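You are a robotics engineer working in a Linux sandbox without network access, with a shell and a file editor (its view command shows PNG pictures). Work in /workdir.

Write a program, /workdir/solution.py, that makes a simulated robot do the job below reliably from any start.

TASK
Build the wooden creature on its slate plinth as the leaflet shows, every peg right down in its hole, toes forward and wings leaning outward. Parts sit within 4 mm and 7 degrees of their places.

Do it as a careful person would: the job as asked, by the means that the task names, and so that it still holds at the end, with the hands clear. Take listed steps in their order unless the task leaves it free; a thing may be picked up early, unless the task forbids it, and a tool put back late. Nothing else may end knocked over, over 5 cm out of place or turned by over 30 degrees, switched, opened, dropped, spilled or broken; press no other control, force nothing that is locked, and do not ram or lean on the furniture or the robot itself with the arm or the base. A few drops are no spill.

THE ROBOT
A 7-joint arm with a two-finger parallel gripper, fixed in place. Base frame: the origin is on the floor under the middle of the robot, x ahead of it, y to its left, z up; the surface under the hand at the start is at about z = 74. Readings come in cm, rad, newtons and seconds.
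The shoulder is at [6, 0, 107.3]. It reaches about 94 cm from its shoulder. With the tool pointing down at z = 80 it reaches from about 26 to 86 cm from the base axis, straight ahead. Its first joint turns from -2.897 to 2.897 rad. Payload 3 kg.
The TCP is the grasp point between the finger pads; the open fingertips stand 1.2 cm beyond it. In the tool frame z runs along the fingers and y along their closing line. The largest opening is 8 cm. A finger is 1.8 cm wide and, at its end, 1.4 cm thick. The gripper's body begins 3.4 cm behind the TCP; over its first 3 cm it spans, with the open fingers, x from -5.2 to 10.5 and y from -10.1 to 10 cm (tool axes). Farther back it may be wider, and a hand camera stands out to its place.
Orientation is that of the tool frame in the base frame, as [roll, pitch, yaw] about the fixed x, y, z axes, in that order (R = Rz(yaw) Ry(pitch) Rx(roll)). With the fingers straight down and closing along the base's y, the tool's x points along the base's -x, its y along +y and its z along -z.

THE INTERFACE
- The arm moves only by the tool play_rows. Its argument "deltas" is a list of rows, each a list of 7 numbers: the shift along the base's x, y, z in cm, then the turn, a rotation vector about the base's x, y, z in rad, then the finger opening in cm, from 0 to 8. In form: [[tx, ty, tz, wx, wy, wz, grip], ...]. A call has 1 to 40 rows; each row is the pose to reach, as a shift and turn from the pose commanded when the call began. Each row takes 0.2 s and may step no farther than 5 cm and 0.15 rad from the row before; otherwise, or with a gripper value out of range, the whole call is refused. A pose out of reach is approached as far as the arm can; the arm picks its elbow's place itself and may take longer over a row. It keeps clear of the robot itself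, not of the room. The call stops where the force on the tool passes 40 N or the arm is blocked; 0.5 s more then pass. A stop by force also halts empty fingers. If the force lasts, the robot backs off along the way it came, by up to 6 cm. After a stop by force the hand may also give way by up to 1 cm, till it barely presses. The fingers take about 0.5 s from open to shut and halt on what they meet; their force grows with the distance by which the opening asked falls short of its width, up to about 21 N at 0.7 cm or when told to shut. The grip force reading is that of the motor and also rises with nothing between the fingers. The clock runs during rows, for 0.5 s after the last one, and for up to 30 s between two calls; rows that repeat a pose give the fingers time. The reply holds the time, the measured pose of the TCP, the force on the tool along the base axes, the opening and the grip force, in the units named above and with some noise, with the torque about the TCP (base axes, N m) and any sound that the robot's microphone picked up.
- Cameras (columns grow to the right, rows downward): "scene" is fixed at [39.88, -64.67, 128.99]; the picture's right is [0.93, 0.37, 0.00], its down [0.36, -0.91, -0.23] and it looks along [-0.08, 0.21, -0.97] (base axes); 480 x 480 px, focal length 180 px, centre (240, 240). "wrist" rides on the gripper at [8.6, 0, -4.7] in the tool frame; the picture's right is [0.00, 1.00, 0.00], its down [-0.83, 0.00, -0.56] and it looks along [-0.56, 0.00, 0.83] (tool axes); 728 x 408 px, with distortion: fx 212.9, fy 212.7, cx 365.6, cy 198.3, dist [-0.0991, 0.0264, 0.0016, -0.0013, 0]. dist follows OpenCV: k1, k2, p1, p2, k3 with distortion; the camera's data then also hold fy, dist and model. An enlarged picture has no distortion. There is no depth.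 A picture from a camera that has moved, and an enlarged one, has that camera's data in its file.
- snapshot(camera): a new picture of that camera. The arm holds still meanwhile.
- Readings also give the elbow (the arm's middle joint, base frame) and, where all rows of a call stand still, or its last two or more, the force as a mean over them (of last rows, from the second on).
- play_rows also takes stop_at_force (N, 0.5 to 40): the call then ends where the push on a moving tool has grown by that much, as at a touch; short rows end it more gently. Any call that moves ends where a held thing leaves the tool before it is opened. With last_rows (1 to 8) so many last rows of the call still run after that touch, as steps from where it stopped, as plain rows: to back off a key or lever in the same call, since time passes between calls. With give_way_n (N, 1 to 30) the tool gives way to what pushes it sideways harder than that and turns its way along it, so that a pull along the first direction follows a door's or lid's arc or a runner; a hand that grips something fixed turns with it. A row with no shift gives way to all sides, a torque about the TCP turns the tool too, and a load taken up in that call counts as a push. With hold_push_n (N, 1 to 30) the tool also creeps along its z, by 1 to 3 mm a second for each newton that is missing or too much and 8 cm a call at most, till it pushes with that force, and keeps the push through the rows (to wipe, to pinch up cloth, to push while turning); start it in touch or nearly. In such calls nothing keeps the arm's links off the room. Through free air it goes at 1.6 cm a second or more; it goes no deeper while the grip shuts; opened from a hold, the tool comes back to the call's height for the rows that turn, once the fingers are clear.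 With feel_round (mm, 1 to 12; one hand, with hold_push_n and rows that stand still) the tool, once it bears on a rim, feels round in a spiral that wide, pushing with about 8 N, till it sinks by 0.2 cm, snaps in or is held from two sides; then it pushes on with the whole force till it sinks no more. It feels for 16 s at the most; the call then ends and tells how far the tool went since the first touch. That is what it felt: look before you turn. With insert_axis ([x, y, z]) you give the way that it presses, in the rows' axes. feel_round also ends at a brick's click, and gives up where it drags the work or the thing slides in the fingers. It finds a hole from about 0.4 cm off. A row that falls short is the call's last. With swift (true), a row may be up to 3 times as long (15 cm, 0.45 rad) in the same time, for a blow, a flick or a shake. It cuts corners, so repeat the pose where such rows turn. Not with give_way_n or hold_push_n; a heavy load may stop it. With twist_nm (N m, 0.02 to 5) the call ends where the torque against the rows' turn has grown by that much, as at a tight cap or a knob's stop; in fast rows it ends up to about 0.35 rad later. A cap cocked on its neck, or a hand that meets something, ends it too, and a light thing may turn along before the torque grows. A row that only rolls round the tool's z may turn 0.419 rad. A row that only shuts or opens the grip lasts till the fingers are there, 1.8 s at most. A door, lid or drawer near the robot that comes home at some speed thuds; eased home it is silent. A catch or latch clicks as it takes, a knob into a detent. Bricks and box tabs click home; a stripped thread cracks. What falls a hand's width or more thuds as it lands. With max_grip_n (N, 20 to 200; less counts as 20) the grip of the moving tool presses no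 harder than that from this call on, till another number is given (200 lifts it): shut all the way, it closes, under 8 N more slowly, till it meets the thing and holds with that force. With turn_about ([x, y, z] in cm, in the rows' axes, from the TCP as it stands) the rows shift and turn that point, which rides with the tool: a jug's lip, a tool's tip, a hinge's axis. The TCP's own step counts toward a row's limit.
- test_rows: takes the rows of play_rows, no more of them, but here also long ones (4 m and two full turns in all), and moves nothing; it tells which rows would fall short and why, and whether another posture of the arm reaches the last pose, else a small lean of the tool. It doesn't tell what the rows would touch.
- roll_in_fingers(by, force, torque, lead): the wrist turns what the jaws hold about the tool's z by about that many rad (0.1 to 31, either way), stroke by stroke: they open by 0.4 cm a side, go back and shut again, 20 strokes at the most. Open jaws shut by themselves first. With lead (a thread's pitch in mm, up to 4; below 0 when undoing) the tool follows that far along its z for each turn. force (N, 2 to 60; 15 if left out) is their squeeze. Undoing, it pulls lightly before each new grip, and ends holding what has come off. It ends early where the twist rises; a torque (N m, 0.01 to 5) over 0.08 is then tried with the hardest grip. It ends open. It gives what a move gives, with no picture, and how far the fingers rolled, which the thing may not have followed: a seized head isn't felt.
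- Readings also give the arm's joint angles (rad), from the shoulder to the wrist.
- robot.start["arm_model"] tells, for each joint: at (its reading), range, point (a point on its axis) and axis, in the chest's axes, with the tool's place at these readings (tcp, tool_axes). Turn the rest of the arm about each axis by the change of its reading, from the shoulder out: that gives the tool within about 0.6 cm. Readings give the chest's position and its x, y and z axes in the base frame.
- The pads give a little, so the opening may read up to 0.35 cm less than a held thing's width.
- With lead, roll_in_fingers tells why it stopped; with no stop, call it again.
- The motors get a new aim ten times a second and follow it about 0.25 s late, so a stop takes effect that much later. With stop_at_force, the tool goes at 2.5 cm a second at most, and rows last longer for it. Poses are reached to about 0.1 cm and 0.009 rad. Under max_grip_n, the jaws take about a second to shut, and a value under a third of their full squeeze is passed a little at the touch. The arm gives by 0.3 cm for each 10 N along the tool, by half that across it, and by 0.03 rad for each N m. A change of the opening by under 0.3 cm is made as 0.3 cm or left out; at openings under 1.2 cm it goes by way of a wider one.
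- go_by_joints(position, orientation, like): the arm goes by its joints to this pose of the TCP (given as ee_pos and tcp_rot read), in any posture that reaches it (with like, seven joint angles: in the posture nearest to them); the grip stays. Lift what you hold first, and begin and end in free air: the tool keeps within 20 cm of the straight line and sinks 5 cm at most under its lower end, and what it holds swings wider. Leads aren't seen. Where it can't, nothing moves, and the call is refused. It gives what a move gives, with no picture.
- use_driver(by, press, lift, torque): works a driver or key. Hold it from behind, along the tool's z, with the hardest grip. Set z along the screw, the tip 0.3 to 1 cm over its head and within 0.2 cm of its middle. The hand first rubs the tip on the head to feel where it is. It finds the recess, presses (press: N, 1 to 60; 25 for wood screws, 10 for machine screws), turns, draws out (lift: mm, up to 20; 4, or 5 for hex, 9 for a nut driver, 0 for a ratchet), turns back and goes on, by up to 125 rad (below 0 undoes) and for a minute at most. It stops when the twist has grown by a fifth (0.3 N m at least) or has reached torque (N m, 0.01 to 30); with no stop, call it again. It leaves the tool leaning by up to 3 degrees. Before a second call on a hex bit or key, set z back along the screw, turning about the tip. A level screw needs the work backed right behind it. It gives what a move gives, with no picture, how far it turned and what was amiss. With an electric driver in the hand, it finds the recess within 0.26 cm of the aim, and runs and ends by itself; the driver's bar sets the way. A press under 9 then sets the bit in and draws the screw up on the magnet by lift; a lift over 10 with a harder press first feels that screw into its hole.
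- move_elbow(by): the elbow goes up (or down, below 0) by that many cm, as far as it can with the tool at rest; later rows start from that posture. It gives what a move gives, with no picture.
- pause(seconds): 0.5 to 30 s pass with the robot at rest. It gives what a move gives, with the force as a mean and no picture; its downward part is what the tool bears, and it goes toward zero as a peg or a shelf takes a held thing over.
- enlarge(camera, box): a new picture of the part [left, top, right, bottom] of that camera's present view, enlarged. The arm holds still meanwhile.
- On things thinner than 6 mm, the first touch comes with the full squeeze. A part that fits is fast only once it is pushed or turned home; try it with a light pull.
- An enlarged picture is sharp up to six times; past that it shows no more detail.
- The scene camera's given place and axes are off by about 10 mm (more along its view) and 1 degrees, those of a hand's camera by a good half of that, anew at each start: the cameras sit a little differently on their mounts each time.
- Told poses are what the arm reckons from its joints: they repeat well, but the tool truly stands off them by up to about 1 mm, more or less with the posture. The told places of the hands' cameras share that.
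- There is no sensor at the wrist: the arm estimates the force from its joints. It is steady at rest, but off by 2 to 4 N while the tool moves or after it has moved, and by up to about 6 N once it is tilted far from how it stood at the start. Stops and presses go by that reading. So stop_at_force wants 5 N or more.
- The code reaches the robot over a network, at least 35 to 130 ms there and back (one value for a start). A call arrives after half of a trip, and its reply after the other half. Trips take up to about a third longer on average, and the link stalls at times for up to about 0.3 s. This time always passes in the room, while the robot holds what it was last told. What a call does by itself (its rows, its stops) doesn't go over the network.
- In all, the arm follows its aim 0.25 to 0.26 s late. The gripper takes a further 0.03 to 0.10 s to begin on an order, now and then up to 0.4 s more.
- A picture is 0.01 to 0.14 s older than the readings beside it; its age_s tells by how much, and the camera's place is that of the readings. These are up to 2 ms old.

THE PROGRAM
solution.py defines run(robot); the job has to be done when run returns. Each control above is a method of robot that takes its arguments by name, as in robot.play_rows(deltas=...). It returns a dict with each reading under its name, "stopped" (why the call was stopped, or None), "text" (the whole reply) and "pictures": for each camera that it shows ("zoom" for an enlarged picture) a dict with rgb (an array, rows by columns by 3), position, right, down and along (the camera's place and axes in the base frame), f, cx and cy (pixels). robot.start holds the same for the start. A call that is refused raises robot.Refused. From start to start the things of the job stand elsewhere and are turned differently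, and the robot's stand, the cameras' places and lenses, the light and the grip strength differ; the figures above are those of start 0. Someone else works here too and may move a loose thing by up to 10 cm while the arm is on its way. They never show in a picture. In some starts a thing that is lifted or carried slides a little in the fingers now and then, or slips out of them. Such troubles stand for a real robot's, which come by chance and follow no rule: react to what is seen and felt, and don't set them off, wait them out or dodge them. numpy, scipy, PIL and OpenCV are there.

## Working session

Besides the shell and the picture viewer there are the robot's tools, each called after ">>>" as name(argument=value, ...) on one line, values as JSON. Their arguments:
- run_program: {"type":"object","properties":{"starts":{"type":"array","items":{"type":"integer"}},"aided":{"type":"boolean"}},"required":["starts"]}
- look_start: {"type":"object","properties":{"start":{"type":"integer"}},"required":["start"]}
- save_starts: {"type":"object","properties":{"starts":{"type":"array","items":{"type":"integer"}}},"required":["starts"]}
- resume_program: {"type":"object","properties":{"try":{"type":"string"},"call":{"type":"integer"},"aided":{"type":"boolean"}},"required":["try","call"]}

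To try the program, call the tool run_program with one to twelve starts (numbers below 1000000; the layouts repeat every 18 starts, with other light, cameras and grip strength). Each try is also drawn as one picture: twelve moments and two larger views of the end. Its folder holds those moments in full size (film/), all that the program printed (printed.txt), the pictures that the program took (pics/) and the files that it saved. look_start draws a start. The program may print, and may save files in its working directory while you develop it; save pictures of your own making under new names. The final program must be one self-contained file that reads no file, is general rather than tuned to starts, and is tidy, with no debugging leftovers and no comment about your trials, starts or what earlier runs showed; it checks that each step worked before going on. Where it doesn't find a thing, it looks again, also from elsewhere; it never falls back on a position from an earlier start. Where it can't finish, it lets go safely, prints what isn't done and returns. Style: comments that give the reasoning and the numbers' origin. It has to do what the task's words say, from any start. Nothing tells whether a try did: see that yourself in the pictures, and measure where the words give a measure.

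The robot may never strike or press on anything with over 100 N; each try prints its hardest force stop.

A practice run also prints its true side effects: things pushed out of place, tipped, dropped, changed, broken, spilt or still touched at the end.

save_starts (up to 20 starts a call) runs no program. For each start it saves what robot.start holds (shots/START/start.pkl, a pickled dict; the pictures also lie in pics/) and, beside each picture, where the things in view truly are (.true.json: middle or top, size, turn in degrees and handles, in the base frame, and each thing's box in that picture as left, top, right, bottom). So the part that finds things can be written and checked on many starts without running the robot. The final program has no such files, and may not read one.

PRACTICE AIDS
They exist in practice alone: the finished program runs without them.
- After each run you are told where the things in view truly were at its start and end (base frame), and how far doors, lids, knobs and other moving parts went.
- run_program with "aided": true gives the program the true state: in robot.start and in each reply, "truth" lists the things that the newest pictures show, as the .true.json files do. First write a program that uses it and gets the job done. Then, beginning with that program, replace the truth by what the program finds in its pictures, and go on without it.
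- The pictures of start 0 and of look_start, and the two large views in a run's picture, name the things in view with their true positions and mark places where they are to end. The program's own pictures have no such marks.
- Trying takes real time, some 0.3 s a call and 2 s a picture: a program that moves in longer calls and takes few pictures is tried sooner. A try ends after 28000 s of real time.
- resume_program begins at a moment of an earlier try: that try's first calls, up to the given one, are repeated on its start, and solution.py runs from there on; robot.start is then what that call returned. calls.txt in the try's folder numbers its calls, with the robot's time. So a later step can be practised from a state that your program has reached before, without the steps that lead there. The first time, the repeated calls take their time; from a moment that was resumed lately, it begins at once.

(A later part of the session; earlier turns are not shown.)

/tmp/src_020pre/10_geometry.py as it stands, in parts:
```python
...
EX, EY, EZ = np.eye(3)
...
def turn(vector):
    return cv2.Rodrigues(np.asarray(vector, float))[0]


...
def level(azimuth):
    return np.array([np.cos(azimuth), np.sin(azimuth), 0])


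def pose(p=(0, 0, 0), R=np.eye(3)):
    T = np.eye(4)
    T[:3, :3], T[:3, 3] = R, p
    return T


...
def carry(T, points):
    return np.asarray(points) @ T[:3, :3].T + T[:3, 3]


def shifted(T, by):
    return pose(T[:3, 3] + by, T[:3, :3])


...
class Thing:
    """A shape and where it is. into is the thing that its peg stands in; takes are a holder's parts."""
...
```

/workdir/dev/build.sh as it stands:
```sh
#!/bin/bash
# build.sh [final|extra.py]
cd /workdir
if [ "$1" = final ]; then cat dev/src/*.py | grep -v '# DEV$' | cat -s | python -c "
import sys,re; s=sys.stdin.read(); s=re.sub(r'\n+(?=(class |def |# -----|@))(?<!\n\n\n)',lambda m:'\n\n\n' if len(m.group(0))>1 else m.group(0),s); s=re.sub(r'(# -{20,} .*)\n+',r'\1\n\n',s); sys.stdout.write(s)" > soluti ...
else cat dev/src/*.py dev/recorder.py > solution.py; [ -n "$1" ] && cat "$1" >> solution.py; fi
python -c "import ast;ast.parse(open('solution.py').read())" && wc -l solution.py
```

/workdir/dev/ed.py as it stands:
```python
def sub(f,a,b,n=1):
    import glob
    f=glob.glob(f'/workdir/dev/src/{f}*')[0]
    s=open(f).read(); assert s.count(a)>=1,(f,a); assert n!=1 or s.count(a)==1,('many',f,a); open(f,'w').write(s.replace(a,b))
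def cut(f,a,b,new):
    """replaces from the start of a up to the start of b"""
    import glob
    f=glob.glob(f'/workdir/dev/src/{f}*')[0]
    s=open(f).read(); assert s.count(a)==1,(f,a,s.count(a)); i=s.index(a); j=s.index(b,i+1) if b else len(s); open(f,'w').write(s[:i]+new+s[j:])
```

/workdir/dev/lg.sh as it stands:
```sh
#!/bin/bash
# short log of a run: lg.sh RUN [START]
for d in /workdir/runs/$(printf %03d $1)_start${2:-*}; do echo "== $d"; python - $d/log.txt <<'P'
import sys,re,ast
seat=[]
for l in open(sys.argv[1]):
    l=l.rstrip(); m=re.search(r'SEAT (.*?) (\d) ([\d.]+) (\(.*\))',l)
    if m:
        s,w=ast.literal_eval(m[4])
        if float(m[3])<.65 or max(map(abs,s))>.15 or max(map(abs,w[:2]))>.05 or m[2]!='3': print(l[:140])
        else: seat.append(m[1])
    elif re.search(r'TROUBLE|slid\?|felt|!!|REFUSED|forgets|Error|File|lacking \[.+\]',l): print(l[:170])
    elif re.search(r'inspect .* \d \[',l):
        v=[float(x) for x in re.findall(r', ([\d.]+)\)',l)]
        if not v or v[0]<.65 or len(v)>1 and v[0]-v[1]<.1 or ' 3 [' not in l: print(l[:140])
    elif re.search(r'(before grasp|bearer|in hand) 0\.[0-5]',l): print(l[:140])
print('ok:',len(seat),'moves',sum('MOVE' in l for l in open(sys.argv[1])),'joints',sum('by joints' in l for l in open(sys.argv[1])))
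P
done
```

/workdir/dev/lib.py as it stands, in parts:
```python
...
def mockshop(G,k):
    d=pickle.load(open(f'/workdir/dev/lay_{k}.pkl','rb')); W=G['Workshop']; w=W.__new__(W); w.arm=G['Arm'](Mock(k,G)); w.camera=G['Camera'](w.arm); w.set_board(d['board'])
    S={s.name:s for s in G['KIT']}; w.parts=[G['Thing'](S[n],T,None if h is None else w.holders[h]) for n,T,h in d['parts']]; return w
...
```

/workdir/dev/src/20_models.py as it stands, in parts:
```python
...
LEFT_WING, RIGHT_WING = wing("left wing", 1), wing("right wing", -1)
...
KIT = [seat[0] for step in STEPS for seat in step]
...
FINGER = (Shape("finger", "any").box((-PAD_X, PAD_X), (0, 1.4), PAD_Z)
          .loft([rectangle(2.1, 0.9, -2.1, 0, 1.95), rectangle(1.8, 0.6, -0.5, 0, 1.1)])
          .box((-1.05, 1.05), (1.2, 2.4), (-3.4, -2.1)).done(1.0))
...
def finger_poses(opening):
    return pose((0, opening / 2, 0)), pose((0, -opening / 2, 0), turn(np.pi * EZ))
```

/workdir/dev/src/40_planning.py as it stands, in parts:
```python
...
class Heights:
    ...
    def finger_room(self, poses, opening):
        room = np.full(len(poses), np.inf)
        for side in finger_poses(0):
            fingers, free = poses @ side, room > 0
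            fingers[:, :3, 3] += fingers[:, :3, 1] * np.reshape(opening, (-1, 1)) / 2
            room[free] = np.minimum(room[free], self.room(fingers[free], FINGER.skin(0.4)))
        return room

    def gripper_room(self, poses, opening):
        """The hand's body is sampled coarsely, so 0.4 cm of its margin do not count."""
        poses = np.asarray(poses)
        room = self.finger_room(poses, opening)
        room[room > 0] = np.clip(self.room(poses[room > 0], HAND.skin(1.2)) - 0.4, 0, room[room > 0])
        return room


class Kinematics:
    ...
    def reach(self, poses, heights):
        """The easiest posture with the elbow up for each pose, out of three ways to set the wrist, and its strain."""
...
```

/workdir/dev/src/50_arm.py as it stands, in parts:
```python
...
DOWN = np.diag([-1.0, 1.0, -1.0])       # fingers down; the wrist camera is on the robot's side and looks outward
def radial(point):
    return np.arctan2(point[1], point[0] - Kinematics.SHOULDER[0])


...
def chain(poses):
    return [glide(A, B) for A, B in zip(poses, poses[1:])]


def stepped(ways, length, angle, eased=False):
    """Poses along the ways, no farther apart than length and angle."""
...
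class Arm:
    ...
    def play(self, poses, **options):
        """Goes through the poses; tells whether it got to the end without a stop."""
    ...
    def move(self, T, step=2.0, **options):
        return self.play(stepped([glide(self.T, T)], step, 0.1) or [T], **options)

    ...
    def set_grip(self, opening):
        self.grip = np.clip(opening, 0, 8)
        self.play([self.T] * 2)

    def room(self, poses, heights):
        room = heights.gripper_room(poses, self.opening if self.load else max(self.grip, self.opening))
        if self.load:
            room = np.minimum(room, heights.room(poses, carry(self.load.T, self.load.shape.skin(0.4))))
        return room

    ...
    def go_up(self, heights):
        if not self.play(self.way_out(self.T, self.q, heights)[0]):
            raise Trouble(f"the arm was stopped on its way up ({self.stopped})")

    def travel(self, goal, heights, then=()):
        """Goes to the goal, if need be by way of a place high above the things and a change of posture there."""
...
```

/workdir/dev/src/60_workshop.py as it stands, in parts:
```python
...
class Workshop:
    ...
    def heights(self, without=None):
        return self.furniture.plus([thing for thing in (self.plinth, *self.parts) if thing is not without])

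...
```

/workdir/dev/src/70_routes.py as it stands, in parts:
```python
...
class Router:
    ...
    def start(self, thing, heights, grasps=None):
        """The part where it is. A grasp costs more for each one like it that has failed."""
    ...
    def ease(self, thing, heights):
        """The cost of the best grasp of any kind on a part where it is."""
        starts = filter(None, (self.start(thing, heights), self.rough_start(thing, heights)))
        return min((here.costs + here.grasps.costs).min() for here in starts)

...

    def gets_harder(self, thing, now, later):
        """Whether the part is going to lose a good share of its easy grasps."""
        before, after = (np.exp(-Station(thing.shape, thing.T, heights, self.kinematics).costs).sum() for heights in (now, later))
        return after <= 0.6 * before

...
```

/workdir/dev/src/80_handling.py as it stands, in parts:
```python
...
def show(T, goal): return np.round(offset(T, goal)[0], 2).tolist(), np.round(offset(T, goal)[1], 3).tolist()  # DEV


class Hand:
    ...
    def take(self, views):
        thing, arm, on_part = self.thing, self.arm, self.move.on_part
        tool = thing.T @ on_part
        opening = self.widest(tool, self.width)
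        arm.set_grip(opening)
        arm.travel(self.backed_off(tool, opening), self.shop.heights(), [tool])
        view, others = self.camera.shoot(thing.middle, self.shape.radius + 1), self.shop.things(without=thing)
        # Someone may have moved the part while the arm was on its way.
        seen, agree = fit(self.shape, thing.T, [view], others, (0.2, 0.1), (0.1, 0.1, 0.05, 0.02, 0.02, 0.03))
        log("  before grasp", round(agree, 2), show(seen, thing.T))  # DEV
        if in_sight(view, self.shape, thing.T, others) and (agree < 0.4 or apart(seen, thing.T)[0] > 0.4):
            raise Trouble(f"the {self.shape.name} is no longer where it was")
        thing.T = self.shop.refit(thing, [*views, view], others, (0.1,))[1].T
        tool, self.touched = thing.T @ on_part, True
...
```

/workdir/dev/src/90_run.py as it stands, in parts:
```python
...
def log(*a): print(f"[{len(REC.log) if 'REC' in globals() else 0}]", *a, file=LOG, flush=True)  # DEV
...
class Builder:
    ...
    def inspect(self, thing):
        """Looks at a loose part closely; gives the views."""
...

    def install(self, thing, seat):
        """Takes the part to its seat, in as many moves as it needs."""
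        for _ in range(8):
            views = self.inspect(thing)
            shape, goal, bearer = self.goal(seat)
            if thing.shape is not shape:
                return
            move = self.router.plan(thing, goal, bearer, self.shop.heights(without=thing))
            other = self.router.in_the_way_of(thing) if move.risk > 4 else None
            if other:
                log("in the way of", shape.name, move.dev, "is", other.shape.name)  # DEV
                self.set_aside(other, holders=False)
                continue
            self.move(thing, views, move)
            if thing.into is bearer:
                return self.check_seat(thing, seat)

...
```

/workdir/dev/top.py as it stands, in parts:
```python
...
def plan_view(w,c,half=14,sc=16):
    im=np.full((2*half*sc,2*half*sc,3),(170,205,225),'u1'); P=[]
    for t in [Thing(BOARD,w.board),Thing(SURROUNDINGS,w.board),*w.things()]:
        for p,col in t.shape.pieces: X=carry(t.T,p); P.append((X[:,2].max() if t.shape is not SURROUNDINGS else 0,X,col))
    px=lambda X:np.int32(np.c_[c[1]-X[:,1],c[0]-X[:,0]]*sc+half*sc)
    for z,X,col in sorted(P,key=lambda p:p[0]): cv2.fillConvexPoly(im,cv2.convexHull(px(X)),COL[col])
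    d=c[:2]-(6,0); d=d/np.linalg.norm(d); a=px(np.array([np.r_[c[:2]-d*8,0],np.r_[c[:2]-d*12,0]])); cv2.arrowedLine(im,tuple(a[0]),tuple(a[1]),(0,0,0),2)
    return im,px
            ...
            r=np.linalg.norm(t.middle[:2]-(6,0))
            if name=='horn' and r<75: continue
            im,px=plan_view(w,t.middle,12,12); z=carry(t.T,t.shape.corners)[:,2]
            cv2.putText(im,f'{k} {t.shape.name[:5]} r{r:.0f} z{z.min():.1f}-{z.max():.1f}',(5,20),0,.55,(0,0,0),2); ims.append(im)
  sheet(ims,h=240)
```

View /workdir/dev/t.png

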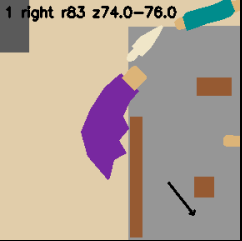

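```bash
cd /workdir/dev && export OMP_NUM_THREADS=1 && cat > /tmp/e.py <<'E'
from ed import *
sub('70','''    def gets_harder(self, thing, now, later):''','''    def stroke(self, thing):
        """The start and end of a shove with the shut fingers that leaves a part easier to take; None if there is none."""
        shape, shop = thing.shape, self.shop
        around, among = shop.heights(without=thing), shop.heights()
        centre, skin = carry(thing.T, shape.centre_of_mass), carry(thing.T, shape.skin(0.4))
        grid = np.mgrid[-30:31, -30:31].reshape(2, -1).T * 0.3 + centre[:2]
        grid, tools, options = grid[np.linalg.norm(grid[:, None] - skin[:, :2], axis=2).min(1) < 2.7], [], []
        for yaw, tilt, floor in itertools.product(np.arange(8) * np.pi / 4, (0, 0.3, 0.55), np.unique(shop.floor(skin))):
            R = turn(radial(centre) * EZ) @ turn(-tilt * EY) @ turn(yaw * EZ) @ DOWN
            low = min(carry(pose(R=R) @ side, FINGER.corners)[:, 2].min() for side in finger_poses(0))
            tools += [pose((*place, floor + 0.15 - low), R) for place in grid]
        tools = np.array(tools)[among.gripper_room(tools, 0) > 0.1]
        for way in map(level, np.arange(12) * np.pi / 6):
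            far = np.cumprod(around.room([shifted(thing.T, s * way + 0.3 * EZ) for s in range(1, 6)], shape.skin(0.4)) > 0).sum()
            # The fingers have to meet the part soon and well below its top, and nothing else on their way.
            starts = tools[among.finger_room(pose(0.9 * way + 0.3 * EZ) @ tools, 0) == 0]
            for s in np.arange(0.5, far + 1, 0.5):
                starts = starts[around.gripper_room(pose(s * way) @ starts, 0) > 0]
            if far < 2 or not len(starts):
                continue
            # Pushed off its centre, a part turns rather than moves.
            costs = 0.5 * np.abs((starts[:, :3, 3] - centre) @ np.cross(EZ, way)) + 2 * (1 + starts[:, 2, 2])
            ends = pose((far + 0.5) * way) @ starts
            costs += np.maximum(*(self.kinematics.reach(poses, around)[1] for poses in (starts, ends))) / 2
            k, moved = costs.argmin(), shifted(thing.T, far * way)
            if np.isfinite(costs[k]):
                costs += min(self.ease(Thing(shape, moved), around), 8) + 0.1 * far * way @ level(radial(centre))
                options.append((costs[k], starts[k], ends[k]))
        return min(options, key=lambda option: option[0])[1:] if options else None

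    def gets_harder(self, thing, now, later):''')
sub('90','''    def install(self, thing, seat):''','''    def shove(self, thing, start, end):
        log("SHOVE", thing.shape.name, start[:3, 3].round(1), end[:3, 3].round(1))  # DEV
        arm = self.arm
        arm.set_grip(0)
        arm.travel(shifted(start, 2.5 * EZ), self.shop.heights(), [start, end])
        if arm.move(start, 0.3, stop_at_force=6):
            arm.move(end, 0.4, stop_at_force=10)
        log("  shoved", show(arm.T, end), arm.force, arm.stopped)  # DEV
        gone = (arm.T[:3, 3] - start[:3, 3]) * (1, 1, 0)
        thing.T = shifted(thing.T, 0.8 * gone)
        arm.play(stepped(chain([arm.T, shifted(arm.T, -0.1 * gone), shifted(arm.T, 4 * EZ - 0.1 * gone)]), 0.5, 0.1))

    def install(self, thing, seat):''')
sub('90','''        for _ in range(8):
            views = self.inspect(thing)''','''        shoves = 0
        for _ in range(10):
            views = self.inspect(thing)''')
sub('90','''                continue
            self.move(thing, views, move)
''','''                continue
            # A shove takes the place of a very poor grasp, but one that doesn't help is not repeated for ever.
            stroke = self.router.stroke(thing) if move.risk > 5 + 2 * shoves and not thing.into else None
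            if stroke:
                shoves += 1
                self.shove(thing, *stroke)
                continue
            self.move(thing, views, move)
''')
sub('80','''        arm.set_grip(opening)
        arm.travel(self.backed_off''','''        if not self.shop.heights().gripper_room([arm.T], opening)[0]:
            arm.go_up(self.shop.heights())
        arm.set_grip(opening)
        arm.travel(self.backed_off''')
E
PYTHONPATH=. python /tmp/e.py && cat > st.py <<'E'
from top import *
import time
w=mockshop(G,1); B=Builder(w); t=next(p for p in w.parts if p.shape is RIGHT_WING)
w.parts=[p for p in w.parts if KIT.index(p.shape)>=KIT.index(LEFT_WING)]
t0=time.time(); s=B.router.stroke(t); print(time.time()-t0,s)
im,px=plan_view(w,t.middle,12,24)
for T in s:
    for F in finger_poses(0): cv2.polylines(im,[cv2.convexHull(px(carry(T@F,FINGER.pieces[0][0])))],True,(0,0,255),1)
cv2.imwrite('t.png',im)
E
python st.py; cat /tmp/a.txt | grep -E "FAIL|moves|in the way"
```

```text
10.242535591125488 (array([[ 0.75 ,  0.619,  0.232, 75.643],
       [ 0.591, -0.785,  0.183, 46.135],
       [ 0.296, -0.   , -0.955, 76.162],
       [ 0.   ,  0.   ,  0.   ,  1.   ]]), array([[ 0.75 ,  0.619,  0.232, 72.893],
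       [ 0.591, -0.785,  0.183, 50.898],
       [ 0.296, -0.   , -0.955, 76.162],
       [ 0.   ,  0.   ,  0.   ,  1.   ]]))
```

View /workdir/dev/t.png

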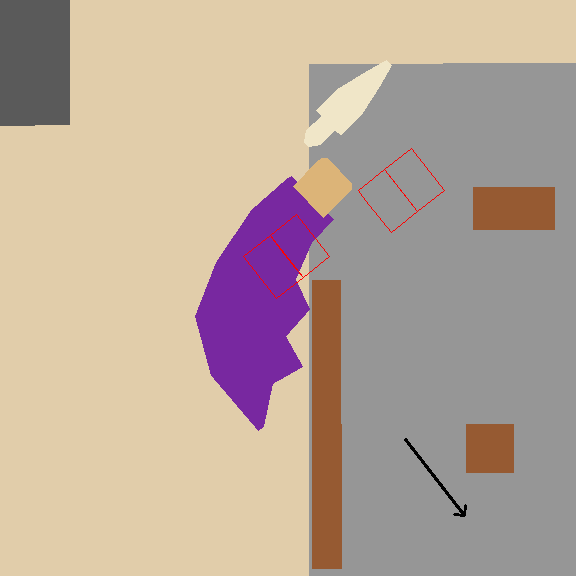

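```bash
cd /workdir/dev && ./build.sh
```

```text
2357 solution.py
```

>>> run_program(starts=[1,10,11,12,14,15,16,17,13,23,26,24])

```text
start 1: the program did not end by itself; ended at 353 s after 233 calls; force stops 0; side effects: none; picture: runs/021_start1/film.png
truly, at the start (base frame, cm): slim front leg middle [70.0, 7.7, 75.3], turned 116.0 degrees; slim front leg middle [82.7, 42.1, 75.0], turned -170.0 degrees; big hind leg middle [65.8, 18.2, 78.0], turned 94.0 degrees; big hind leg middle [79.8, -5.1, 78.0], turned -34.0 degrees; creature body middle [56.0, -8.6, 77.1], turned -90.0 degrees; creature neck middle [68.6, 37.1, 75.8], turned 179.0 degrees; plumed tail middle [75.0, -3.8, 79.7], turned -90.0 degrees; red crest middle [65.0, -20.1, 77.1], turned -90.0 degrees; orange crest middle [56.0, -20.6, 76.6], turned -90.0 degrees; left wing middle [70.1, -16.0, 74.9], turned 0.0 degrees; right wing middle [71.7, 50.9, 75.0], turned -135.0 degrees; yellow ruff middle [56.0, 37.5, 75.9], turned -90.0 degrees; creature head middle [55.5, 50.8, 76.1], turned -138.0 degrees; cream horn middle [45.2, 26.7, 74.7], turned 67.0 degrees
truly, at the end (base frame, cm): slim front leg middle [60.0, 16.1, 79.4], turned -90.0 degrees; slim front leg middle [57.0, 16.1, 79.4], turned -90.0 degrees; big hind leg middle [65.8, 18.2, 78.0], turned 94.0 degrees; big hind leg middle [79.8, -5.1, 78.0], turned -34.0 degrees; creature body middle [56.0, -8.5, 77.1], turned -90.0 degrees; creature neck middle [68.6, 37.1, 75.8], turned 179.0 degrees; plumed tail middle [75.0, -3.9, 79.7], turned -90.0 degrees; red crest middle [65.0, -20.1, 77.1], turned -90.0 degrees; left wing middle [70.1, -16.0, 74.9], turned 0.0 degrees; right wing middle [71.7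, 50.9, 75.0], turned -135.0 degrees; yellow ruff middle [56.0, 37.5, 75.9], turned -90.0 degrees; creature head middle [55.5, 50.8, 76.1], turned -138.0 degrees; cream horn middle [45.2, 26.7, 74.7], turned 67.0 degrees; cream horn middle [79.4, 48.4, 75.3], turned 46.0 degrees; slate plinth middle [58.5, 12.0, 75.9], turned -90.0 degrees; model parts board middle [66.0, 12.0, 75.2], turned -90.0 degrees

start 10: the program did not end by itself; ended at 53 s after 52 calls; force stops 0; side effects: none; picture: runs/021_start10/film.png
truly, at the start (base frame, cm): slim front leg middle [73.8, -9.1, 75.3], turned 34.0 degrees; slim front leg middle [71.4, 13.5, 75.3], turned 78.0 degrees; big hind leg middle [67.8, -12.9, 78.0], turned -145.0 degrees; big hind leg middle [69.5, -21.6, 78.0], turned 83.0 degrees; creature body middle [56.0, -28.5, 77.1], turned -90.0 degrees; creature neck middle [64.4, 29.3, 78.1], turned -90.0 degrees; plumed tail middle [75.0, -23.8, 79.7], turned -90.0 degrees; red crest middle [65.0, -40.1, 77.1], turned -90.0 degrees; orange crest middle [56.0, -40.5, 76.6], turned -90.0 degrees; left wing middle [77.1, -33.2, 76.1], turned 97.0 degrees; right wing middle [79.5, 20.9, 74.9], turned -6.0 degrees; yellow ruff middle [56.0, 17.5, 75.9], turned -90.0 degrees; creature head middle [50.1, 6.8, 76.1], turned -69.0 degrees; cream horn middle [59.6, 25.0, 75.3], turned -69.0 degrees; cream horn middle [66.1, 10.7, 75.3], turned -87.0 degrees; slate plinth middle [58.5, -8.0, 75.9], turned -90.0 degrees
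truly, at the end (base frame, cm): slim front leg middle [73.8, -9.1, 75.3], turned 34.0 degrees; big hind leg middle [67.8, -12.9, 78.0], turned -145.0 degrees; big hind leg middle [69.5, -21.6, 78.0], turned 83.0 degrees; creature body middle [56.0, -28.5, 77.1], turned -90.0 degrees; creature neck middle [64.4, 29.3, 78.1], turned -90.0 degrees; plumed tail middle [75.0, -23.8, 79.7], turned -90.0 degrees; red crest middle [65.0, -40.1, 77.1], turned -90.0 degrees; orange crest middle [56.0, -40.5, 76.6], turned -90.0 degrees; left wing middle [77.1, -33.2, 76.1], turned 97.0 degrees; right wing middle [79.5, 20.9, 74.9], turned -6.0 degrees; yellow ruff middle [56.0, 17.5, 75.9], turned -90.0 degrees; creature head middle [50.1, 6.8, 76.1], turned -69.0 degrees; cream horn middle [59.6, 25.0, 75.3], turned -69.0 degrees; slate plinth middle [58.5, -8.0, 75.9], turned -90.0 degrees; model parts board middle [66.0, -8.0, 75.2], turned -90.0 degrees

start 11: the program ran to its end; ended at 1388 s after 1001 calls; force stops 0; side effects: none; picture: runs/021_start11/film.png
truly, at the start (base frame, cm): slim front leg middle [71.4, -3.9, 75.3], turned -171.0 degrees; slim front leg middle [68.7, 36.7, 74.7], turned -100.0 degrees; big hind leg middle [69.7, 2.1, 78.0], turned -124.0 degrees; big hind leg middle [77.8, 0.5, 78.0], turned 45.0 degrees; creature body middle [56.0, -23.5, 77.1], turned -90.0 degrees; creature neck middle [72.6, 16.1, 75.8], turned -18.0 degrees; plumed tail middle [75.0, -18.8, 79.7], turned -90.0 degrees; red crest middle [65.0, -35.1, 77.1], turned -90.0 degrees; orange crest middle [56.0, -35.5, 76.6], turned -90.0 degrees; left wing middle [72.1, -30.1, 76.1], turned -107.0 degrees; right wing middle [77.5, 25.3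, 75.1], turned 150.0 degrees; yellow ruff middle [56.0, 22.5, 75.9], turned -90.0 degrees; creature head middle [49.7, 35.4, 76.1], turned -82.0 degrees; cream horn middle [59.1, 28.0, 75.3], turned 141.0 degrees; cream horn middle [70.9, 26.9, 75.3], turned -134.0 degrees; slate plinth middle [58.5, -3.0, 75.9], turned -90.0 degrees
truly, at the end (base frame, cm): slim front leg middle [57.0, 1.2, 79.4], turned -90.0 degrees; big hind leg middle [60.0, -6.4, 79.4], turned -90.0 degrees; big hind leg middle [57.0, -6.4, 79.4], turned -90.0 degrees; creature body middle [58.4, -3.0, 84.3], turned -90.0 degrees; plumed tail middle [58.5, -10.6, 90.0], turned -90.0 degrees; red crest middle [58.5, -3.7, 87.5], turned -90.0 degrees; orange crest middle [58.5, -5.8, 87.0], turned -89.0 degrees; left wing middle [55.6, -3.7, 89.8], turned -90.0 degrees; right wing middle [61.3, -3.7, 89.8], turned -90.0 degrees; yellow ruff middle [58.5, 3.0, 90.4], turned -90.0 degrees; creature head middle [58.5, 4.4, 92.4], turned -90.0 degrees; cream horn middle [59.5, 2.7, 95.3], turned -43.0 degrees; cream horn middle [57.4, 2.7, 95.3], turned 12.0 degrees; slate plinth middle [58.5, -3.0, 75.9], turned -90.0 degrees; model parts board middle [66.0, -3.0, 75.2], turned -90.0 degrees; creature leaflet middle [93.5, 2.0, 87.3], turned -90.0 degrees
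The creature is built.
wall 2120 cpu 269

start 12: the program ran to its end; ended at 1308 s after 927 calls; force stops 0; side effects: none; picture: runs/021_start12/film.png
truly, at the start (base frame, cm): slim front leg middle [69.9, -20.3, 75.3], turned 20.0 degrees; slim front leg middle [75.8, 21.1, 75.3], turned 65.0 degrees; big hind leg middle [78.8, 1.6, 78.0], turned -37.0 degrees; big hind leg middle [67.4, -2.8, 78.0], turned -19.0 degrees; creature body middle [56.0, -23.6, 77.1], turned -90.0 degrees; creature neck middle [69.4, 30.3, 75.8], turned 175.0 degrees; plumed tail middle [75.0, -18.8, 79.7], turned -90.0 degrees; red crest middle [65.0, -35.1, 77.1], turned -90.0 degrees; orange crest middle [56.0, -35.6, 76.6], turned -90.0 degrees; left wing middle [70.9, -32.3, 74.9], turned 22.0 degrees; right wing middle [79.7, 34.5, 75.3], turned -129.0 degrees; yellow ruff middle [56.0, 22.5, 75.9], turned -90.0 degrees; creature head middle [59.3, 15.4, 76.3], turned -12.0 degrees; cream horn middle [34.6, 13.2, 74.7], turned 126.0 degrees; slate plinth middle [58.5, -3.0, 75.9], turned -90.0 degrees; model parts board middle [66.0, -3.0, 75.2], turned -90.0 degrees
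truly, at the end (base frame, cm): big hind leg middle [57.0, -6.4, 79.4], turned -90.0 degrees; creature body middle [58.4, -3.0, 84.3], turned -90.0 degrees; plumed tail middle [58.5, -10.7, 90.0], turned -90.0 degrees; red crest middle [58.5, -3.7, 87.5], turned -90.0 degrees; orange crest middle [58.4, -5.9, 87.0], turned -90.0 degrees; left wing middle [55.6, -3.6, 89.8], turned -90.0 degrees; right wing middle [61.3, -3.6, 89.8], turned -90.0 degrees; yellow ruff middle [58.5, 2.9, 90.4], turned -91.0 degrees; creature head middle [58.5, 4.4, 92.4], turned -91.0 degrees; cream horn middle [57.5, 2.8, 95.3], turned -51.0 degrees; cream horn middle [59.5, 2.7, 95.3], turned -37.0 degrees; slate plinth middle [58.5, -3.0, 75.9], turned -90.0 degrees; model parts board middle [66.0, -3.0, 75.2], turned -90.0 degrees; creature leaflet middle [93.5, 2.0, 87.3], turned -90.0 degrees
The creature is built.
wall 2106 cpu 280

start 14: the program did not end by itself; ended at 47 s after 51 calls; force stops 0; side effects: none; picture: runs/021_start14/film.png
truly, at the start (base frame, cm): slim front leg middle [79.8, -2.8, 75.3], turned -100.0 degrees; slim front leg middle [66.8, 24.1, 75.3], turned -100.0 degrees; big hind leg middle [74.1, 6.1, 78.0], turned -166.0 degrees; big hind leg middle [72.9, -0.5, 78.0], turned -54.0 degrees; creature body middle [56.0, -13.6, 77.1], turned -90.0 degrees; creature neck middle [61.7, 27.7, 75.8], turned 89.0 degrees; plumed tail middle [75.0, -8.8, 79.7], turned -90.0 degrees; red crest middle [65.0, -25.1, 77.1], turned -90.0 degrees; orange crest middle [56.0, -25.6, 76.6], turned -90.0 degrees; left wing middle [66.7, -10.1, 75.8], turned 28.0 degrees; right wing middle [80.4, 28.3, 75.3], turned 173.0 degrees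; yellow ruff middle [56.0, 32.5, 75.9], turned -90.0 degrees; creature head middle [54.1, 22.0, 76.3], turned -114.0 degrees; cream horn middle [51.9, 45.8, 75.0], turned -5.0 degrees; cream horn middle [79.7, 36.0, 75.3], turned 2.0 degrees; slate plinth middle [58.5, 7.0, 75.9], turned -90.0 degrees
truly, at the end (base frame, cm): slim front leg middle [79.8, -2.8, 75.3], turned -100.0 degrees; slim front leg middle [66.8, 24.1, 75.3], turned -100.0 degrees; big hind leg middle [74.1, 6.1, 78.0], turned -166.0 degrees; big hind leg middle [72.9, -0.5, 78.0], turned -54.0 degrees; creature body middle [56.0, -13.6, 77.1], turned -90.0 degrees; creature neck middle [61.7, 27.7, 75.8], turned 89.0 degrees; plumed tail middle [75.0, -8.8, 79.7], turned -90.0 degrees; red crest middle [65.0, -25.1, 77.1], turned -90.0 degrees; left wing middle [66.7, -10.1, 75.8], turned 28.0 degrees; right wing middle [80.4, 28.3, 75.3], turned 173.0 degrees; yellow ruff middle [56.0, 32.5, 75.9], turned -90.0 degrees; creature head middle [54.1, 22.0, 76.3], turned -114.0 degrees; cream horn middle [51.9, 45.8, 75.0], turned -5.0 degrees; cream horn middle [79.7, 36.0, 75.3], turned 2.0 degrees; slate plinth middle [58.5, 7.0, 75.9], turned -90.0 degrees; model parts board middle [66.0, 7.0, 75.2], turned -90.0 degrees

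start 15: the program ran to its end; ended at 1206 s after 909 calls; force stops 0; side effects: none; picture: runs/021_start15/film.png
truly, at the start (base frame, cm): slim front leg middle [71.5, 0.1, 75.3], turned -130.0 degrees; slim front leg middle [61.2, 15.9, 75.3], turned 156.0 degrees; big hind leg middle [67.7, -18.7, 78.0], turned 86.0 degrees; big hind leg middle [68.2, -10.5, 78.0], turned -11.0 degrees; creature body middle [56.0, -23.5, 77.1], turned -90.0 degrees; creature neck middle [72.7, 15.6, 75.8], turned 150.0 degrees; plumed tail middle [75.0, -18.8, 79.7], turned -90.0 degrees; red crest middle [65.0, -35.1, 77.1], turned -90.0 degrees; orange crest middle [56.0, -35.6, 76.6], turned -90.0 degrees; left wing middle [81.5, -28.0, 74.6], turned -134.0 degrees; right wing middle [62.3, 26.1, 75.1], turned -13.0 degrees; yellow ruff middle [56.0, 22.5, 75.9], turned -90.0 degrees; creature head middle [45.4, 12.0, 75.7], turned -136.0 degrees; cream horn middle [55.3, 16.1, 75.3], turned 165.0 degrees; slate plinth middle [58.5, -3.0, 75.9], turned -90.0 degrees; model parts board middle [66.0, -3.0, 75.2], turned -90.0 degrees
truly, at the end (base frame, cm): big hind leg middle [57.0, -6.4, 79.4], turned -90.0 degrees; creature body middle [58.5, -3.1, 84.3], turned -90.0 degrees; creature neck middle [58.5, 1.9, 88.5], turned -90.0 degrees; plumed tail middle [58.5, -10.8, 90.0], turned -90.0 degrees; red crest middle [58.5, -3.8, 87.5], turned -90.0 degrees; orange crest middle [58.5, -5.9, 87.0], turned -90.0 degrees; left wing middle [55.6, -3.7, 89.8], turned -90.0 degrees; right wing middle [61.3, -3.8, 89.8], turned -90.0 degrees; yellow ruff middle [58.5, 2.8, 90.4], turned -90.0 degrees; creature head middle [58.4, 4.2, 92.5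], turned -90.0 degrees; cream horn middle [59.5, 2.5, 95.3], turned -135.0 degrees; cream horn middle [57.4, 2.4, 95.3], turned 39.0 degrees; slate plinth middle [58.5, -3.0, 75.9], turned -90.0 degrees; model parts board middle [66.0, -3.0, 75.2], turned -90.0 degrees; creature leaflet middle [93.1, 3.1, 87.3], turned -90.0 degrees
Setback: the arm finds no way
The creature is built.
wall 1927 cpu 258

start 16: the program did not end by itself; ended at 325 s after 221 calls; force stops 0; side effects: none; picture: runs/021_start16/film.png
truly, at the start (base frame, cm): slim front leg middle [44.9, -58.6, 75.3], turned 120.0 degrees; slim front leg middle [69.0, -45.1, 75.3], turned -110.0 degrees; big hind leg middle [54.0, -49.4, 78.0], turned -125.0 degrees; big hind leg middle [41.8, -50.5, 78.0], turned 45.0 degrees; creature body middle [22.9, -56.3, 77.1], turned -135.0 degrees; creature neck middle [77.7, -35.0, 75.8], turned 21.0 degrees; plumed tail middle [39.7, -66.4, 79.7], turned -135.0 degrees; red crest middle [21.1, -70.8, 77.1], turned -135.0 degrees; orange crest middle [14.5, -64.7, 76.6], turned -135.0 degrees; left wing middle [28.6, -73.0, 76.0], turned -139.0 degrees; right wing middle [76.0, -23.2, 75.6], turned -29.0 degrees; yellow ruff middle [55.5, -23.7, 75.9], turned -135.0 degrees; creature head middle [37.3, -13.5, 75.7], turned 22.0 degrees; cream horn middle [64.5, -16.4, 75.3], turned 161.0 degrees; slate plinth middle [39.2, -43.5, 75.9], turned -135.0 degrees; model parts board middle [44.5, -48.8, 75.2], turned -135.0 degrees
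truly, at the end (base frame, cm): slim front leg middle [41.1, -39.5, 79.4], turned -135.0 degrees; slim front leg middle [43.2, -41.7, 79.4], turned -135.0 degrees; big hind leg middle [54.0, -49.4, 78.0], turned -125.0 degrees; big hind leg middle [41.8, -50.5, 78.0], turned 45.0 degrees; creature body middle [22.9, -56.3, 77.1], turned -135.0 degrees; creature neck middle [77.7, -35.0, 75.8], turned 21.0 degrees; plumed tail middle [39.7, -66.4, 79.7], turned -135.0 degrees; red crest middle [21.1, -70.8, 77.1], turned -135.0 degrees; left wing middle [28.6, -73.0, 76.0], turned -139.0 degrees; right wing middle [76.0, -23.2, 75.6], turned -29.0 degrees; yellow ruff middle [55.5, -23.7, 75.9], turned -135.0 degrees; creature head middle [37.3, -13.5, 75.7], turned 22.0 degrees; cream horn middle [64.5, -16.4, 75.3], turned 161.0 degrees; cream horn middle [77.6, -29.7, 75.3], turned 37.0 degrees; model parts board middle [44.6, -48.8, 75.2], turned -135.0 degrees; slate plinth middle [39.3, -43.5, 75.9], turned -135.0 degrees

start 17: the program ran to its end; ended at 4821 s after 3900 calls; force stops 0; side effects: none; picture: runs/021_start17/film.png
truly, at the start (base frame, cm): slim front leg middle [75.1, 0.4, 75.3], turned 85.0 degrees; slim front leg middle [70.3, 36.1, 75.3], turned -86.0 degrees; big hind leg middle [69.3, -2.9, 78.0], turned 49.0 degrees; big hind leg middle [71.5, 10.2, 78.0], turned -10.0 degrees; creature body middle [56.0, -13.5, 77.1], turned -90.0 degrees; creature neck middle [70.4, 40.9, 75.8], turned -69.0 degrees; plumed tail middle [75.0, -8.8, 79.7], turned -90.0 degrees; red crest middle [65.0, -25.1, 77.1], turned -90.0 degrees; orange crest middle [56.0, -25.5, 76.6], turned -90.0 degrees; left wing middle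 [72.6, -15.4, 74.9], turned -34.0 degrees; right wing middle [81.4, 44.9, 75.2], turned -61.0 degrees; yellow ruff middle [56.0, 32.5, 75.9], turned -90.0 degrees; creature head middle [38.7, 32.5, 75.7], turned -122.0 degrees; cream horn middle [49.3, 21.3, 74.7], turned -78.0 degrees; slate plinth middle [58.5, 7.0, 75.9], turned -90.0 degrees; model parts board middle [66.0, 7.0, 75.2], turned -90.0 degrees
truly, at the end (base frame, cm): slim front leg middle [36.9, 5.3, 79.4], turned -121.0 degrees; slim front leg middle [39.5, 3.8, 79.4], turned -121.0 degrees; big hind leg middle [35.6, -2.7, 79.4], turned -121.0 degrees; big hind leg middle [33.0, -1.2, 79.4], turned -121.0 degrees; creature body middle [36.0, 1.0, 84.3], turned -121.0 degrees; creature neck middle [64.2, 24.5, 75.8], turned -99.0 degrees; plumed tail middle [43.3, -22.7, 79.7], turned -120.0 degrees; left wing middle [37.3, -25.6, 74.9], turned -66.0 degrees; right wing middle [77.0, 47.9, 74.5], turned -110.0 degrees; yellow ruff middle [47.6, 24.6, 75.7], turned -123.0 degrees; creature head middle [38.7, 32.5, 75.7], turned -122.0 degrees; cream horn middle [41.5, 23.0, 74.7], turned -31.0 degrees; cream horn middle [64.4, 10.3, 75.3], turned 144.0 degrees; creature leaflet middle [93.5, 12.0, 87.3], turned -90.0 degrees
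Setback: the tail did not come up freely
Setback: the arm was stopped on its way (None)
Setback: the horn is not where it was
Setback: the horn is not where it was
Setback: the horn is not where it was
Setback: the horn is not where it was
Setback: the horn is not where it was
Setback: the horn is not where it was
Setback: the horn is not where it was
Setback: the horn is not where it was
Not built in: tail, neck, left wing, right wing, ruff, head, horn, horn.
wall 5528 cpu 1410

start 13: the program ran to its end; ended at 1136 s after 821 calls; force stops 0; side effects: none; picture: runs/021_start13/film.png
truly, at the start (base frame, cm): slim front leg middle [68.7, 8.6, 75.3], turned -111.0 degrees; slim front leg middle [67.0, 21.8, 75.3], turned -28.0 degrees; big hind leg middle [67.1, -6.6, 78.0], turned 63.0 degrees; big hind leg middle [73.3, -2.8, 78.0], turned -144.0 degrees; creature body middle [56.0, -18.6, 77.1], turned -90.0 degrees; creature neck middle [79.7, 18.1, 75.8], turned -135.0 degrees; plumed tail middle [75.0, -13.8, 79.7], turned -90.0 degrees; red crest middle [65.0, -30.1, 77.1], turned -90.0 degrees; left wing middle [71.3, -24.5, 75.7], turned -170.0 degrees; right wing middle [78.9, 27.9, 75.1], turned -80.0 degrees; yellow ruff middle [56.0, 27.5, 75.9], turned -90.0 degrees; creature head middle [47.6, 34.3, 75.7], turned -176.0 degrees; cream horn middle [56.1, 39.7, 75.3], turned 91.0 degrees; slate plinth middle [58.5, 2.0, 75.9], turned -90.0 degrees
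truly, at the end (base frame, cm): slim front leg middle [57.0, 6.1, 79.4], turned -90.0 degrees; big hind leg middle [60.0, -1.4, 79.4], turned -90.0 degrees; big hind leg middle [57.0, -1.4, 79.4], turned -90.0 degrees; creature body middle [58.5, 2.0, 84.3], turned -90.0 degrees; creature neck middle [58.5, 6.9, 88.5], turned -91.0 degrees; plumed tail middle [58.5, -5.7, 90.0], turned -90.0 degrees; red crest middle [58.5, 1.3, 87.5], turned -90.0 degrees; orange crest middle [58.5, -0.8, 87.0], turned -90.0 degrees; left wing middle [55.7, 1.4, 89.8], turned -90.0 degrees; right wing middle [61.3, 1.4, 89.8], turned -90.0 degrees; yellow ruff middle [58.5, 7.9, 90.4], turned -91.0 degrees; creature head middle [58.6, 9.2, 92.5], turned -90.0 degrees; cream horn middle [59.6, 7.4, 95.3], turned -108.0 degrees; cream horn middle [57.5, 7.5, 95.3], turned 10.0 degrees; slate plinth middle [58.5, 2.0, 75.9], turned -90.0 degrees; model parts board middle [66.0, 2.0, 75.2], turned -90.0 degrees
The creature is built.
wall 1824 cpu 214

start 23: the program ran to its end; ended at 1743 s after 1216 calls; force stops 1, the hardest at 210 N; side effects: none; picture: runs/021_start23/film.png
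truly, at the start (base frame, cm): slim front leg middle [79.6, 17.9, 75.3], turned 69.0 degrees; slim front leg middle [70.2, 26.8, 75.3], turned 64.0 degrees; big hind leg middle [79.1, -4.7, 78.0], turned 104.0 degrees; big hind leg middle [73.1, 3.0, 78.0], turned 67.0 degrees; creature body middle [56.0, -18.5, 77.1], turned -90.0 degrees; creature neck middle [61.9, 33.4, 75.8], turned -143.0 degrees; plumed tail middle [75.0, -13.8, 79.7], turned -90.0 degrees; red crest middle [65.0, -30.1, 77.1], turned -90.0 degrees; orange crest middle [56.0, -30.5, 76.6], turned -90.0 degrees; left wing middle [81.7, -25.0, 74.6], turned -142.0 degrees; right wing middle [78.9, 26.1, 74.8], turned -94.0 degrees; yellow ruff middle [56.0, 27.5, 75.9], turned -90.0 degrees; creature head middle [47.6, 3.7, 75.9], turned 27.0 degrees; cream horn middle [51.1, 22.9, 75.3], turned -43.0 degrees; cream horn middle [63.9, 19.4, 75.3], turned -99.0 degrees; slate plinth middle [58.5, 2.0, 75.9], turned -90.0 degrees
truly, at the end (base frame, cm): slim front leg middle [56.8, 7.4, 79.4], turned -91.0 degrees; slim front leg middle [59.8, 7.3, 79.4], turned -91.0 degrees; big hind leg middle [56.6, -0.2, 79.4], turned -91.0 degrees; big hind leg middle [59.6, -0.2, 79.4], turned -91.0 degrees; creature body middle [68.9, 2.3, 77.1], turned -98.0 degrees; creature neck middle [70.5, -40.0, 75.2], turned 52.0 degrees; plumed tail middle [67.8, -5.3, 82.8], turned -98.0 degrees; red crest middle [69.7, -13.4, 75.6], turned 67.0 degrees; orange crest middle [63.6, -21.6, 74.9], turned 99.0 degrees; left wing middle [75.2, 38.2, 79.5], turned 94.0 degrees; right wing middle [84.7, 22.8, 76.6], turned 18.0 degrees; yellow ruff middle [52.9, 29.2, 75.6], turned -106.0 degrees; creature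 head middle [41.0, 8.6, 75.7], turned 15.0 degrees; cream horn middle [44.6, 16.2, 74.7], turned 121.0 degrees; cream horn middle [66.2, 16.9, 75.3], turned -153.0 degrees; slate plinth middle [58.2, 3.2, 75.9], turned -91.0 degrees
Setback: the fingers did not close on the left wing as they should
Setback: the left wing is not where it was
Setback: the left wing is not where it was
Setback: the left wing is not where it was
Setback: the left wing is not where it was
Setback: the left wing is not where it was
Setback: the left wing is not where it was
Setback: the left wing is not where it was
Setback: the left wing is not where it was
Setback: the fingers met something on their way to the left wing
Not built in: left wing, right wing, ruff, head, horn, horn.
wall 2638 cpu 593

start 26: the program ran to its end; ended at 627 s after 318 calls; force stops 0; side effects: none; picture: runs/021_start26/film.png
truly, at the start (base frame, cm): slim front leg middle [73.2, 38.3, 75.3], turned 78.0 degrees; slim front leg middle [69.6, 58.9, 75.3], turned 135.0 degrees; big hind leg middle [66.3, 27.8, 78.0], turned 97.0 degrees; big hind leg middle [70.4, 10.4, 78.0], turned -72.0 degrees; creature body middle [56.0, 6.5, 77.1], turned -90.0 degrees; creature neck middle [78.3, 48.9, 75.8], turned -93.0 degrees; plumed tail middle [75.0, 11.2, 79.7], turned -90.0 degrees; red crest middle [65.0, -5.1, 77.1], turned -90.0 degrees; orange crest middle [56.0, -5.5, 76.6], turned -90.0 degrees; left wing middle [80.5, 8.8, 74.7], turned -46.0 degrees; right wing middle [65.9, 50.9, 76.2], turned -30.0 degrees; yellow ruff middle [56.0, 52.5, 75.9], turned -90.0 degrees; creature head middle [58.7, 40.9, 76.3], turned -38.0 degrees; cream horn middle [42.8, 58.1, 74.7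], turned 116.0 degrees; cream horn middle [79.6, 44.0, 75.3], turned 18.0 degrees; slate plinth middle [58.5, 27.0, 75.9], turned -90.0 degrees
truly, at the end (base frame, cm): slim front leg middle [57.0, 31.1, 79.4], turned -90.0 degrees; slim front leg middle [74.8, 61.0, 75.3], turned 133.0 degrees; big hind leg middle [66.3, 27.8, 78.0], turned 97.0 degrees; big hind leg middle [70.4, 10.4, 78.0], turned -72.0 degrees; creature body middle [56.0, 6.5, 77.1], turned -90.0 degrees; creature neck middle [78.3, 48.9, 75.8], turned -93.0 degrees; plumed tail middle [75.0, 11.2, 79.7], turned -90.0 degrees; red crest middle [65.0, -5.1, 77.1], turned -90.0 degrees; left wing middle [80.5, 8.8, 74.7], turned -46.0 degrees; right wing middle [65.9, 50.9, 76.2], turned -30.0 degrees; yellow ruff middle [56.0, 52.5, 75.9], turned -90.0 degrees; creature head middle [58.7, 40.9, 76.3], turned -38.0 degrees; cream horn middle [42.8, 58.1, 74.7], turned 116.0 degrees; cream horn middle [79.6, 44.0, 75.3], turned 18.0 degrees; slate plinth middle [58.5, 27.0, 75.9], turned -90.0 degrees; model parts board middle [66.0, 27.0, 75.2], turned -90.0 degrees
Setback: the front leg is no longer where it was
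Setback: there is no way to take the front leg to its seat
Setback: there is no way to take the front leg to its seat
Setback: there is no way to take the front leg to its seat
Setback: there is no way to take the front leg to its seat
Setback: there is no way to take the front leg to its seat
Setback: there is no way to take the front leg to its seat
Setback: there is no way to take the front leg to its seat
Setback: there is no way to take the front leg to its seat
Setback: there is no way to take the front leg to its seat
Not built in: front leg, hind leg, hind leg, body, red crest, orange crest, tail, neck, left wing, right wing, ruff, head, horn, horn.
wall 1395 cpu 322

start 24: the program did not end by itself; ended at 272 s after 182 calls; force stops 0; side effects: none; picture: runs/021_start24/film.png
truly, at the start (base frame, cm): slim front leg middle [78.4, -1.2, 75.3], turned 56.0 degrees; slim front leg middle [65.3, 18.7, 75.3], turned 91.0 degrees; big hind leg middle [68.0, -14.2, 78.0], turned -177.0 degrees; big hind leg middle [72.5, -27.0, 78.0], turned -38.0 degrees; creature body middle [56.0, -18.5, 77.1], turned -90.0 degrees; creature neck middle [71.7, 22.9, 75.8], turned -146.0 degrees; plumed tail middle [75.0, -13.8, 79.7], turned -90.0 degrees; red crest middle [65.0, -30.1, 77.1], turned -90.0 degrees; orange crest middle [56.0, -30.5, 76.6], turned -90.0 degrees; left wing middle [82.1, -24.9, 74.6], turned -103.0 degrees; right wing middle [77.8, 39.3, 75.1], turned -172.0 degrees; yellow ruff middle [56.0, 27.5, 75.9], turned -90.0 degrees; creature head middle [58.2, 18.9, 76.3], turned 34.0 degrees; cream horn middle [55.7, 41.6, 74.7], turned -176.0 degrees; cream horn middle [69.1, 35.3, 75.3], turned -114.0 degrees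; slate plinth middle [58.5, 2.0, 75.9], turned -90.0 degrees
truly, at the end (base frame, cm): slim front leg middle [57.0, 6.2, 79.4], turned -90.0 degrees; slim front leg middle [60.0, 6.1, 79.4], turned -90.0 degrees; big hind leg middle [68.0, -14.2, 78.0], turned -177.0 degrees; big hind leg middle [72.4, -27.0, 78.0], turned -38.0 degrees; creature body middle [56.0, -18.5, 77.1], turned -90.0 degrees; creature neck middle [71.7, 22.9, 75.8], turned -146.0 degrees; plumed tail middle [75.0, -13.9, 79.7], turned -90.0 degrees; red crest middle [65.0, -30.1, 77.1], turned -90.0 degrees; left wing middle [82.1, -24.9, 74.6], turned -103.0 degrees; right wing middle [77.8, 39.3, 75.1], turned -172.0 degrees; yellow ruff middle [56.0, 27.5, 75.9], turned -90.0 degrees; creature head middle [58.2, 19.0, 76.3], turned 34.0 degrees; cream horn middle [55.7, 41.6, 74.7], turned -176.0 degrees; cream horn middle [69.1, 35.3, 75.3], turned -114.0 degrees; slate plinth middle [58.5, 2.0, 75.9], turned -90.0 degrees; model parts board middle [66.0, 2.0, 75.2], turned -90.0 degrees
```

```bash
cd /workdir/dev; cat ../runs/021_start1/printed.txt | tail -3; dmesg 2>/dev/null | tail -3; cat /sys/fs/cgroup/memory.events /sys/fs/cgroup/memory.max 2>/dev/null; grep -E "FAIL|moves|in the way" /tmp/a.txt | cut -c1-200; ./lg.sh 21 23 | head -50; ./lg.sh 21 17 | head -30
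```

```text
4 moves 19 time 132
5 moves 21 time 717
6 moves 19 time 411
7 moves 20 time 153
13 moves 17 time 144
14 moves 21 time 308
15 moves 20 time 255
16 moves 20 time 182
17 moves 20 time 179
== /workdir/runs/021_start23
[78]   slid? 0.9 ([-0.03, 0.0, 0.01], [-0.005, -0.02, 0.002])
[184]   slid? 0.92 ([-0.04, -0.01, -0.04], [0.001, 0.002, 0.001]) TAKEN
[277]   in hand 0.28 ([-0.0, 0.01, 0.05], [-0.0, 0.0, 0.001]) 3.96
[277]   slid? 0.98 ([-0.04, -0.05, 0.5], [-0.018, 0.001, 0.003]) TAKEN
[366]   slid? 0.99 ([0.01, -0.02, 0.64], [0.005, -0.007, 0.003]) TAKEN
[410]   slid? 0.91 ([0.01, -0.01, -0.08], [0.004, 0.03, -0.001]) TAKEN
[520]   slid? 0.88 ([0.05, -0.01, -0.0], [-0.003, -0.007, 0.002])
[594]     !! heard: thud, thud
[594] TROUBLE the fingers did not close on the left wing as they should
[595]     !! heard: thud
[602]   forgets left wing [76.2 33.5 79.5]
[602]   forgets right wing [79.  26.1 74.8]
[602]   forgets ruff [56.  27.5 76. ]
[602]   forgets horn [51.1 22.9 75.5]
[602]   forgets horn [64.  19.4 75.4]
[624]   forgets head [47.7  3.6 75.9]
[650]   forgets left wing [84.4 22.7 77.3]
[675]   forgets left wing [77.6 34.8 76.7]
[675] searched, lacking ['right wing']
[713] inspect left wing 3 [('left wing', 0.36), ('right wing', 0.15)]
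[713] TROUBLE the left wing is not where it was
[719]   forgets ruff [54.7 23.9 75.6]
[719]   forgets horn [67.2 10.9 75.3]
[719]   forgets right wing [79.7 31.6 75.3]
[745]   forgets horn [47.4 16.9 74.8]
[755] inspect left wing 3 [('left wing', 0.38), ('right wing', 0.07)]
[755] TROUBLE the left wing is not where it was
[762]   forgets right wing [85.6 22.5 75.4]
[800] inspect left wing 3 [('left wing', 0.01), ('right wing', 0.01)]
[800] TROUBLE the left wing is not where it was
[831]   forgets horn [54.7 -1.2 77.9]
[831]   forgets right wing [84.8 22.5 77.3]
[857]   forgets horn [44.7 16.2 74.7]
[857]   forgets left wing [85.4 22.4 75.8]
[882]   forgets left wing [85.6 23.4 74.8]
[882]   forgets horn [61.6 12.6 77.5]
[882] searched, lacking ['right wing']
[907]   forgets horn [23.2 21.8 74.7]
[918] inspect left wing 3 [('left wing', 0.35), ('right wing', 0.08)]
[918] TROUBLE the left wing is not where it was
[925]   forgets right wing [71.1 34.3 76.3]
[960] inspect left wing 3 [('left wing', 0.37), ('right wing', 0.09)]
[960] TROUBLE the left wing is not where it was
[966]   forgets right wing [85.6 22.5 75.4]
[1005] inspect left wing 3 [('left wing', 0.02), ('right wing', 0.01)]
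[1005] TROUBLE the left wing is not where it was
[1037]   forgets horn [54.7 -2.  77.9]
[1037]   forgets right wing [84.8 22.5 77.3]
[1063]   forgets right wing [85.6 22.5 75.4]
== /workdir/runs/021_start17
[74]   slid? 0.84 ([-0.0, 0.02, -0.01], [-0.002, 0.002, 0.005])
[87]   slid? 0.81 ([0.05, 0.01, 0.24], [0.003, 0.126, 0.001])
[179]   slid? 0.81 ([-0.03, -0.0, 0.04], [-0.004, 0.016, 0.007])
[185]   slid? 1.0 ([0.02, -0.0, -0.47], [0.002, 0.001, 0.0]) TAKEN
[314]   felt ([-0.05, 0.02, 0.02], [-0.011, -0.005, 0.021]) [ 0.4 -1.3  2.2] stopped in row 2: it sank and bears again, or is held from two sides; the commanded pose is n
[437]   slid? 0.84 ([0.07, 0.0, -0.02], [-0.001, 0.033, 0.0])
[481] TROUBLE the tail did not come up freely
[484] TROUBLE the arm was stopped on its way (None)
[496]   forgets tail [ 43.2 -22.4  81.2]
[517]   forgets neck [70.3 40.8 75.9]
[517]   forgets left wing [ 72.5 -15.4  75. ]
[517]   forgets right wing [81.4 44.8 75.2]
[517]   forgets ruff [56.  32.5 75.9]
[517]   forgets horn [77.7 28.1 75.4]
[517]   forgets horn [49.4 21.1 74.8]
[541]   forgets horn [41.5 23.  74.8]
[541]   forgets horn [64.5  9.9 76.8]
[569]   forgets ruff [47.6 24.5 75.8]
[569]   forgets horn [64.6 10.3 76.2]
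[569] searched, lacking ['tail', 'ruff']
[594]   forgets horn [61.8 13.8 78. ]
[620]   forgets horn [64.5  9.9 76.7]
[648]   forgets ruff [47.6 24.6 75.8]
[648]   forgets horn [64.7 10.1 76.5]
[648] searched, lacking ['tail', 'ruff']
[671]   forgets horn [61.9 13.7 78. ]
[698]   forgets horn [41.4 22.9 74.8]
[698]   forgets horn [64.5  9.9 76.8]
[725]   forgets ruff [47.6 24.5 75.8]Exception ignored on flushing sys.stdout:
BrokenPipeError: [Errno 32] Broken pipe
```

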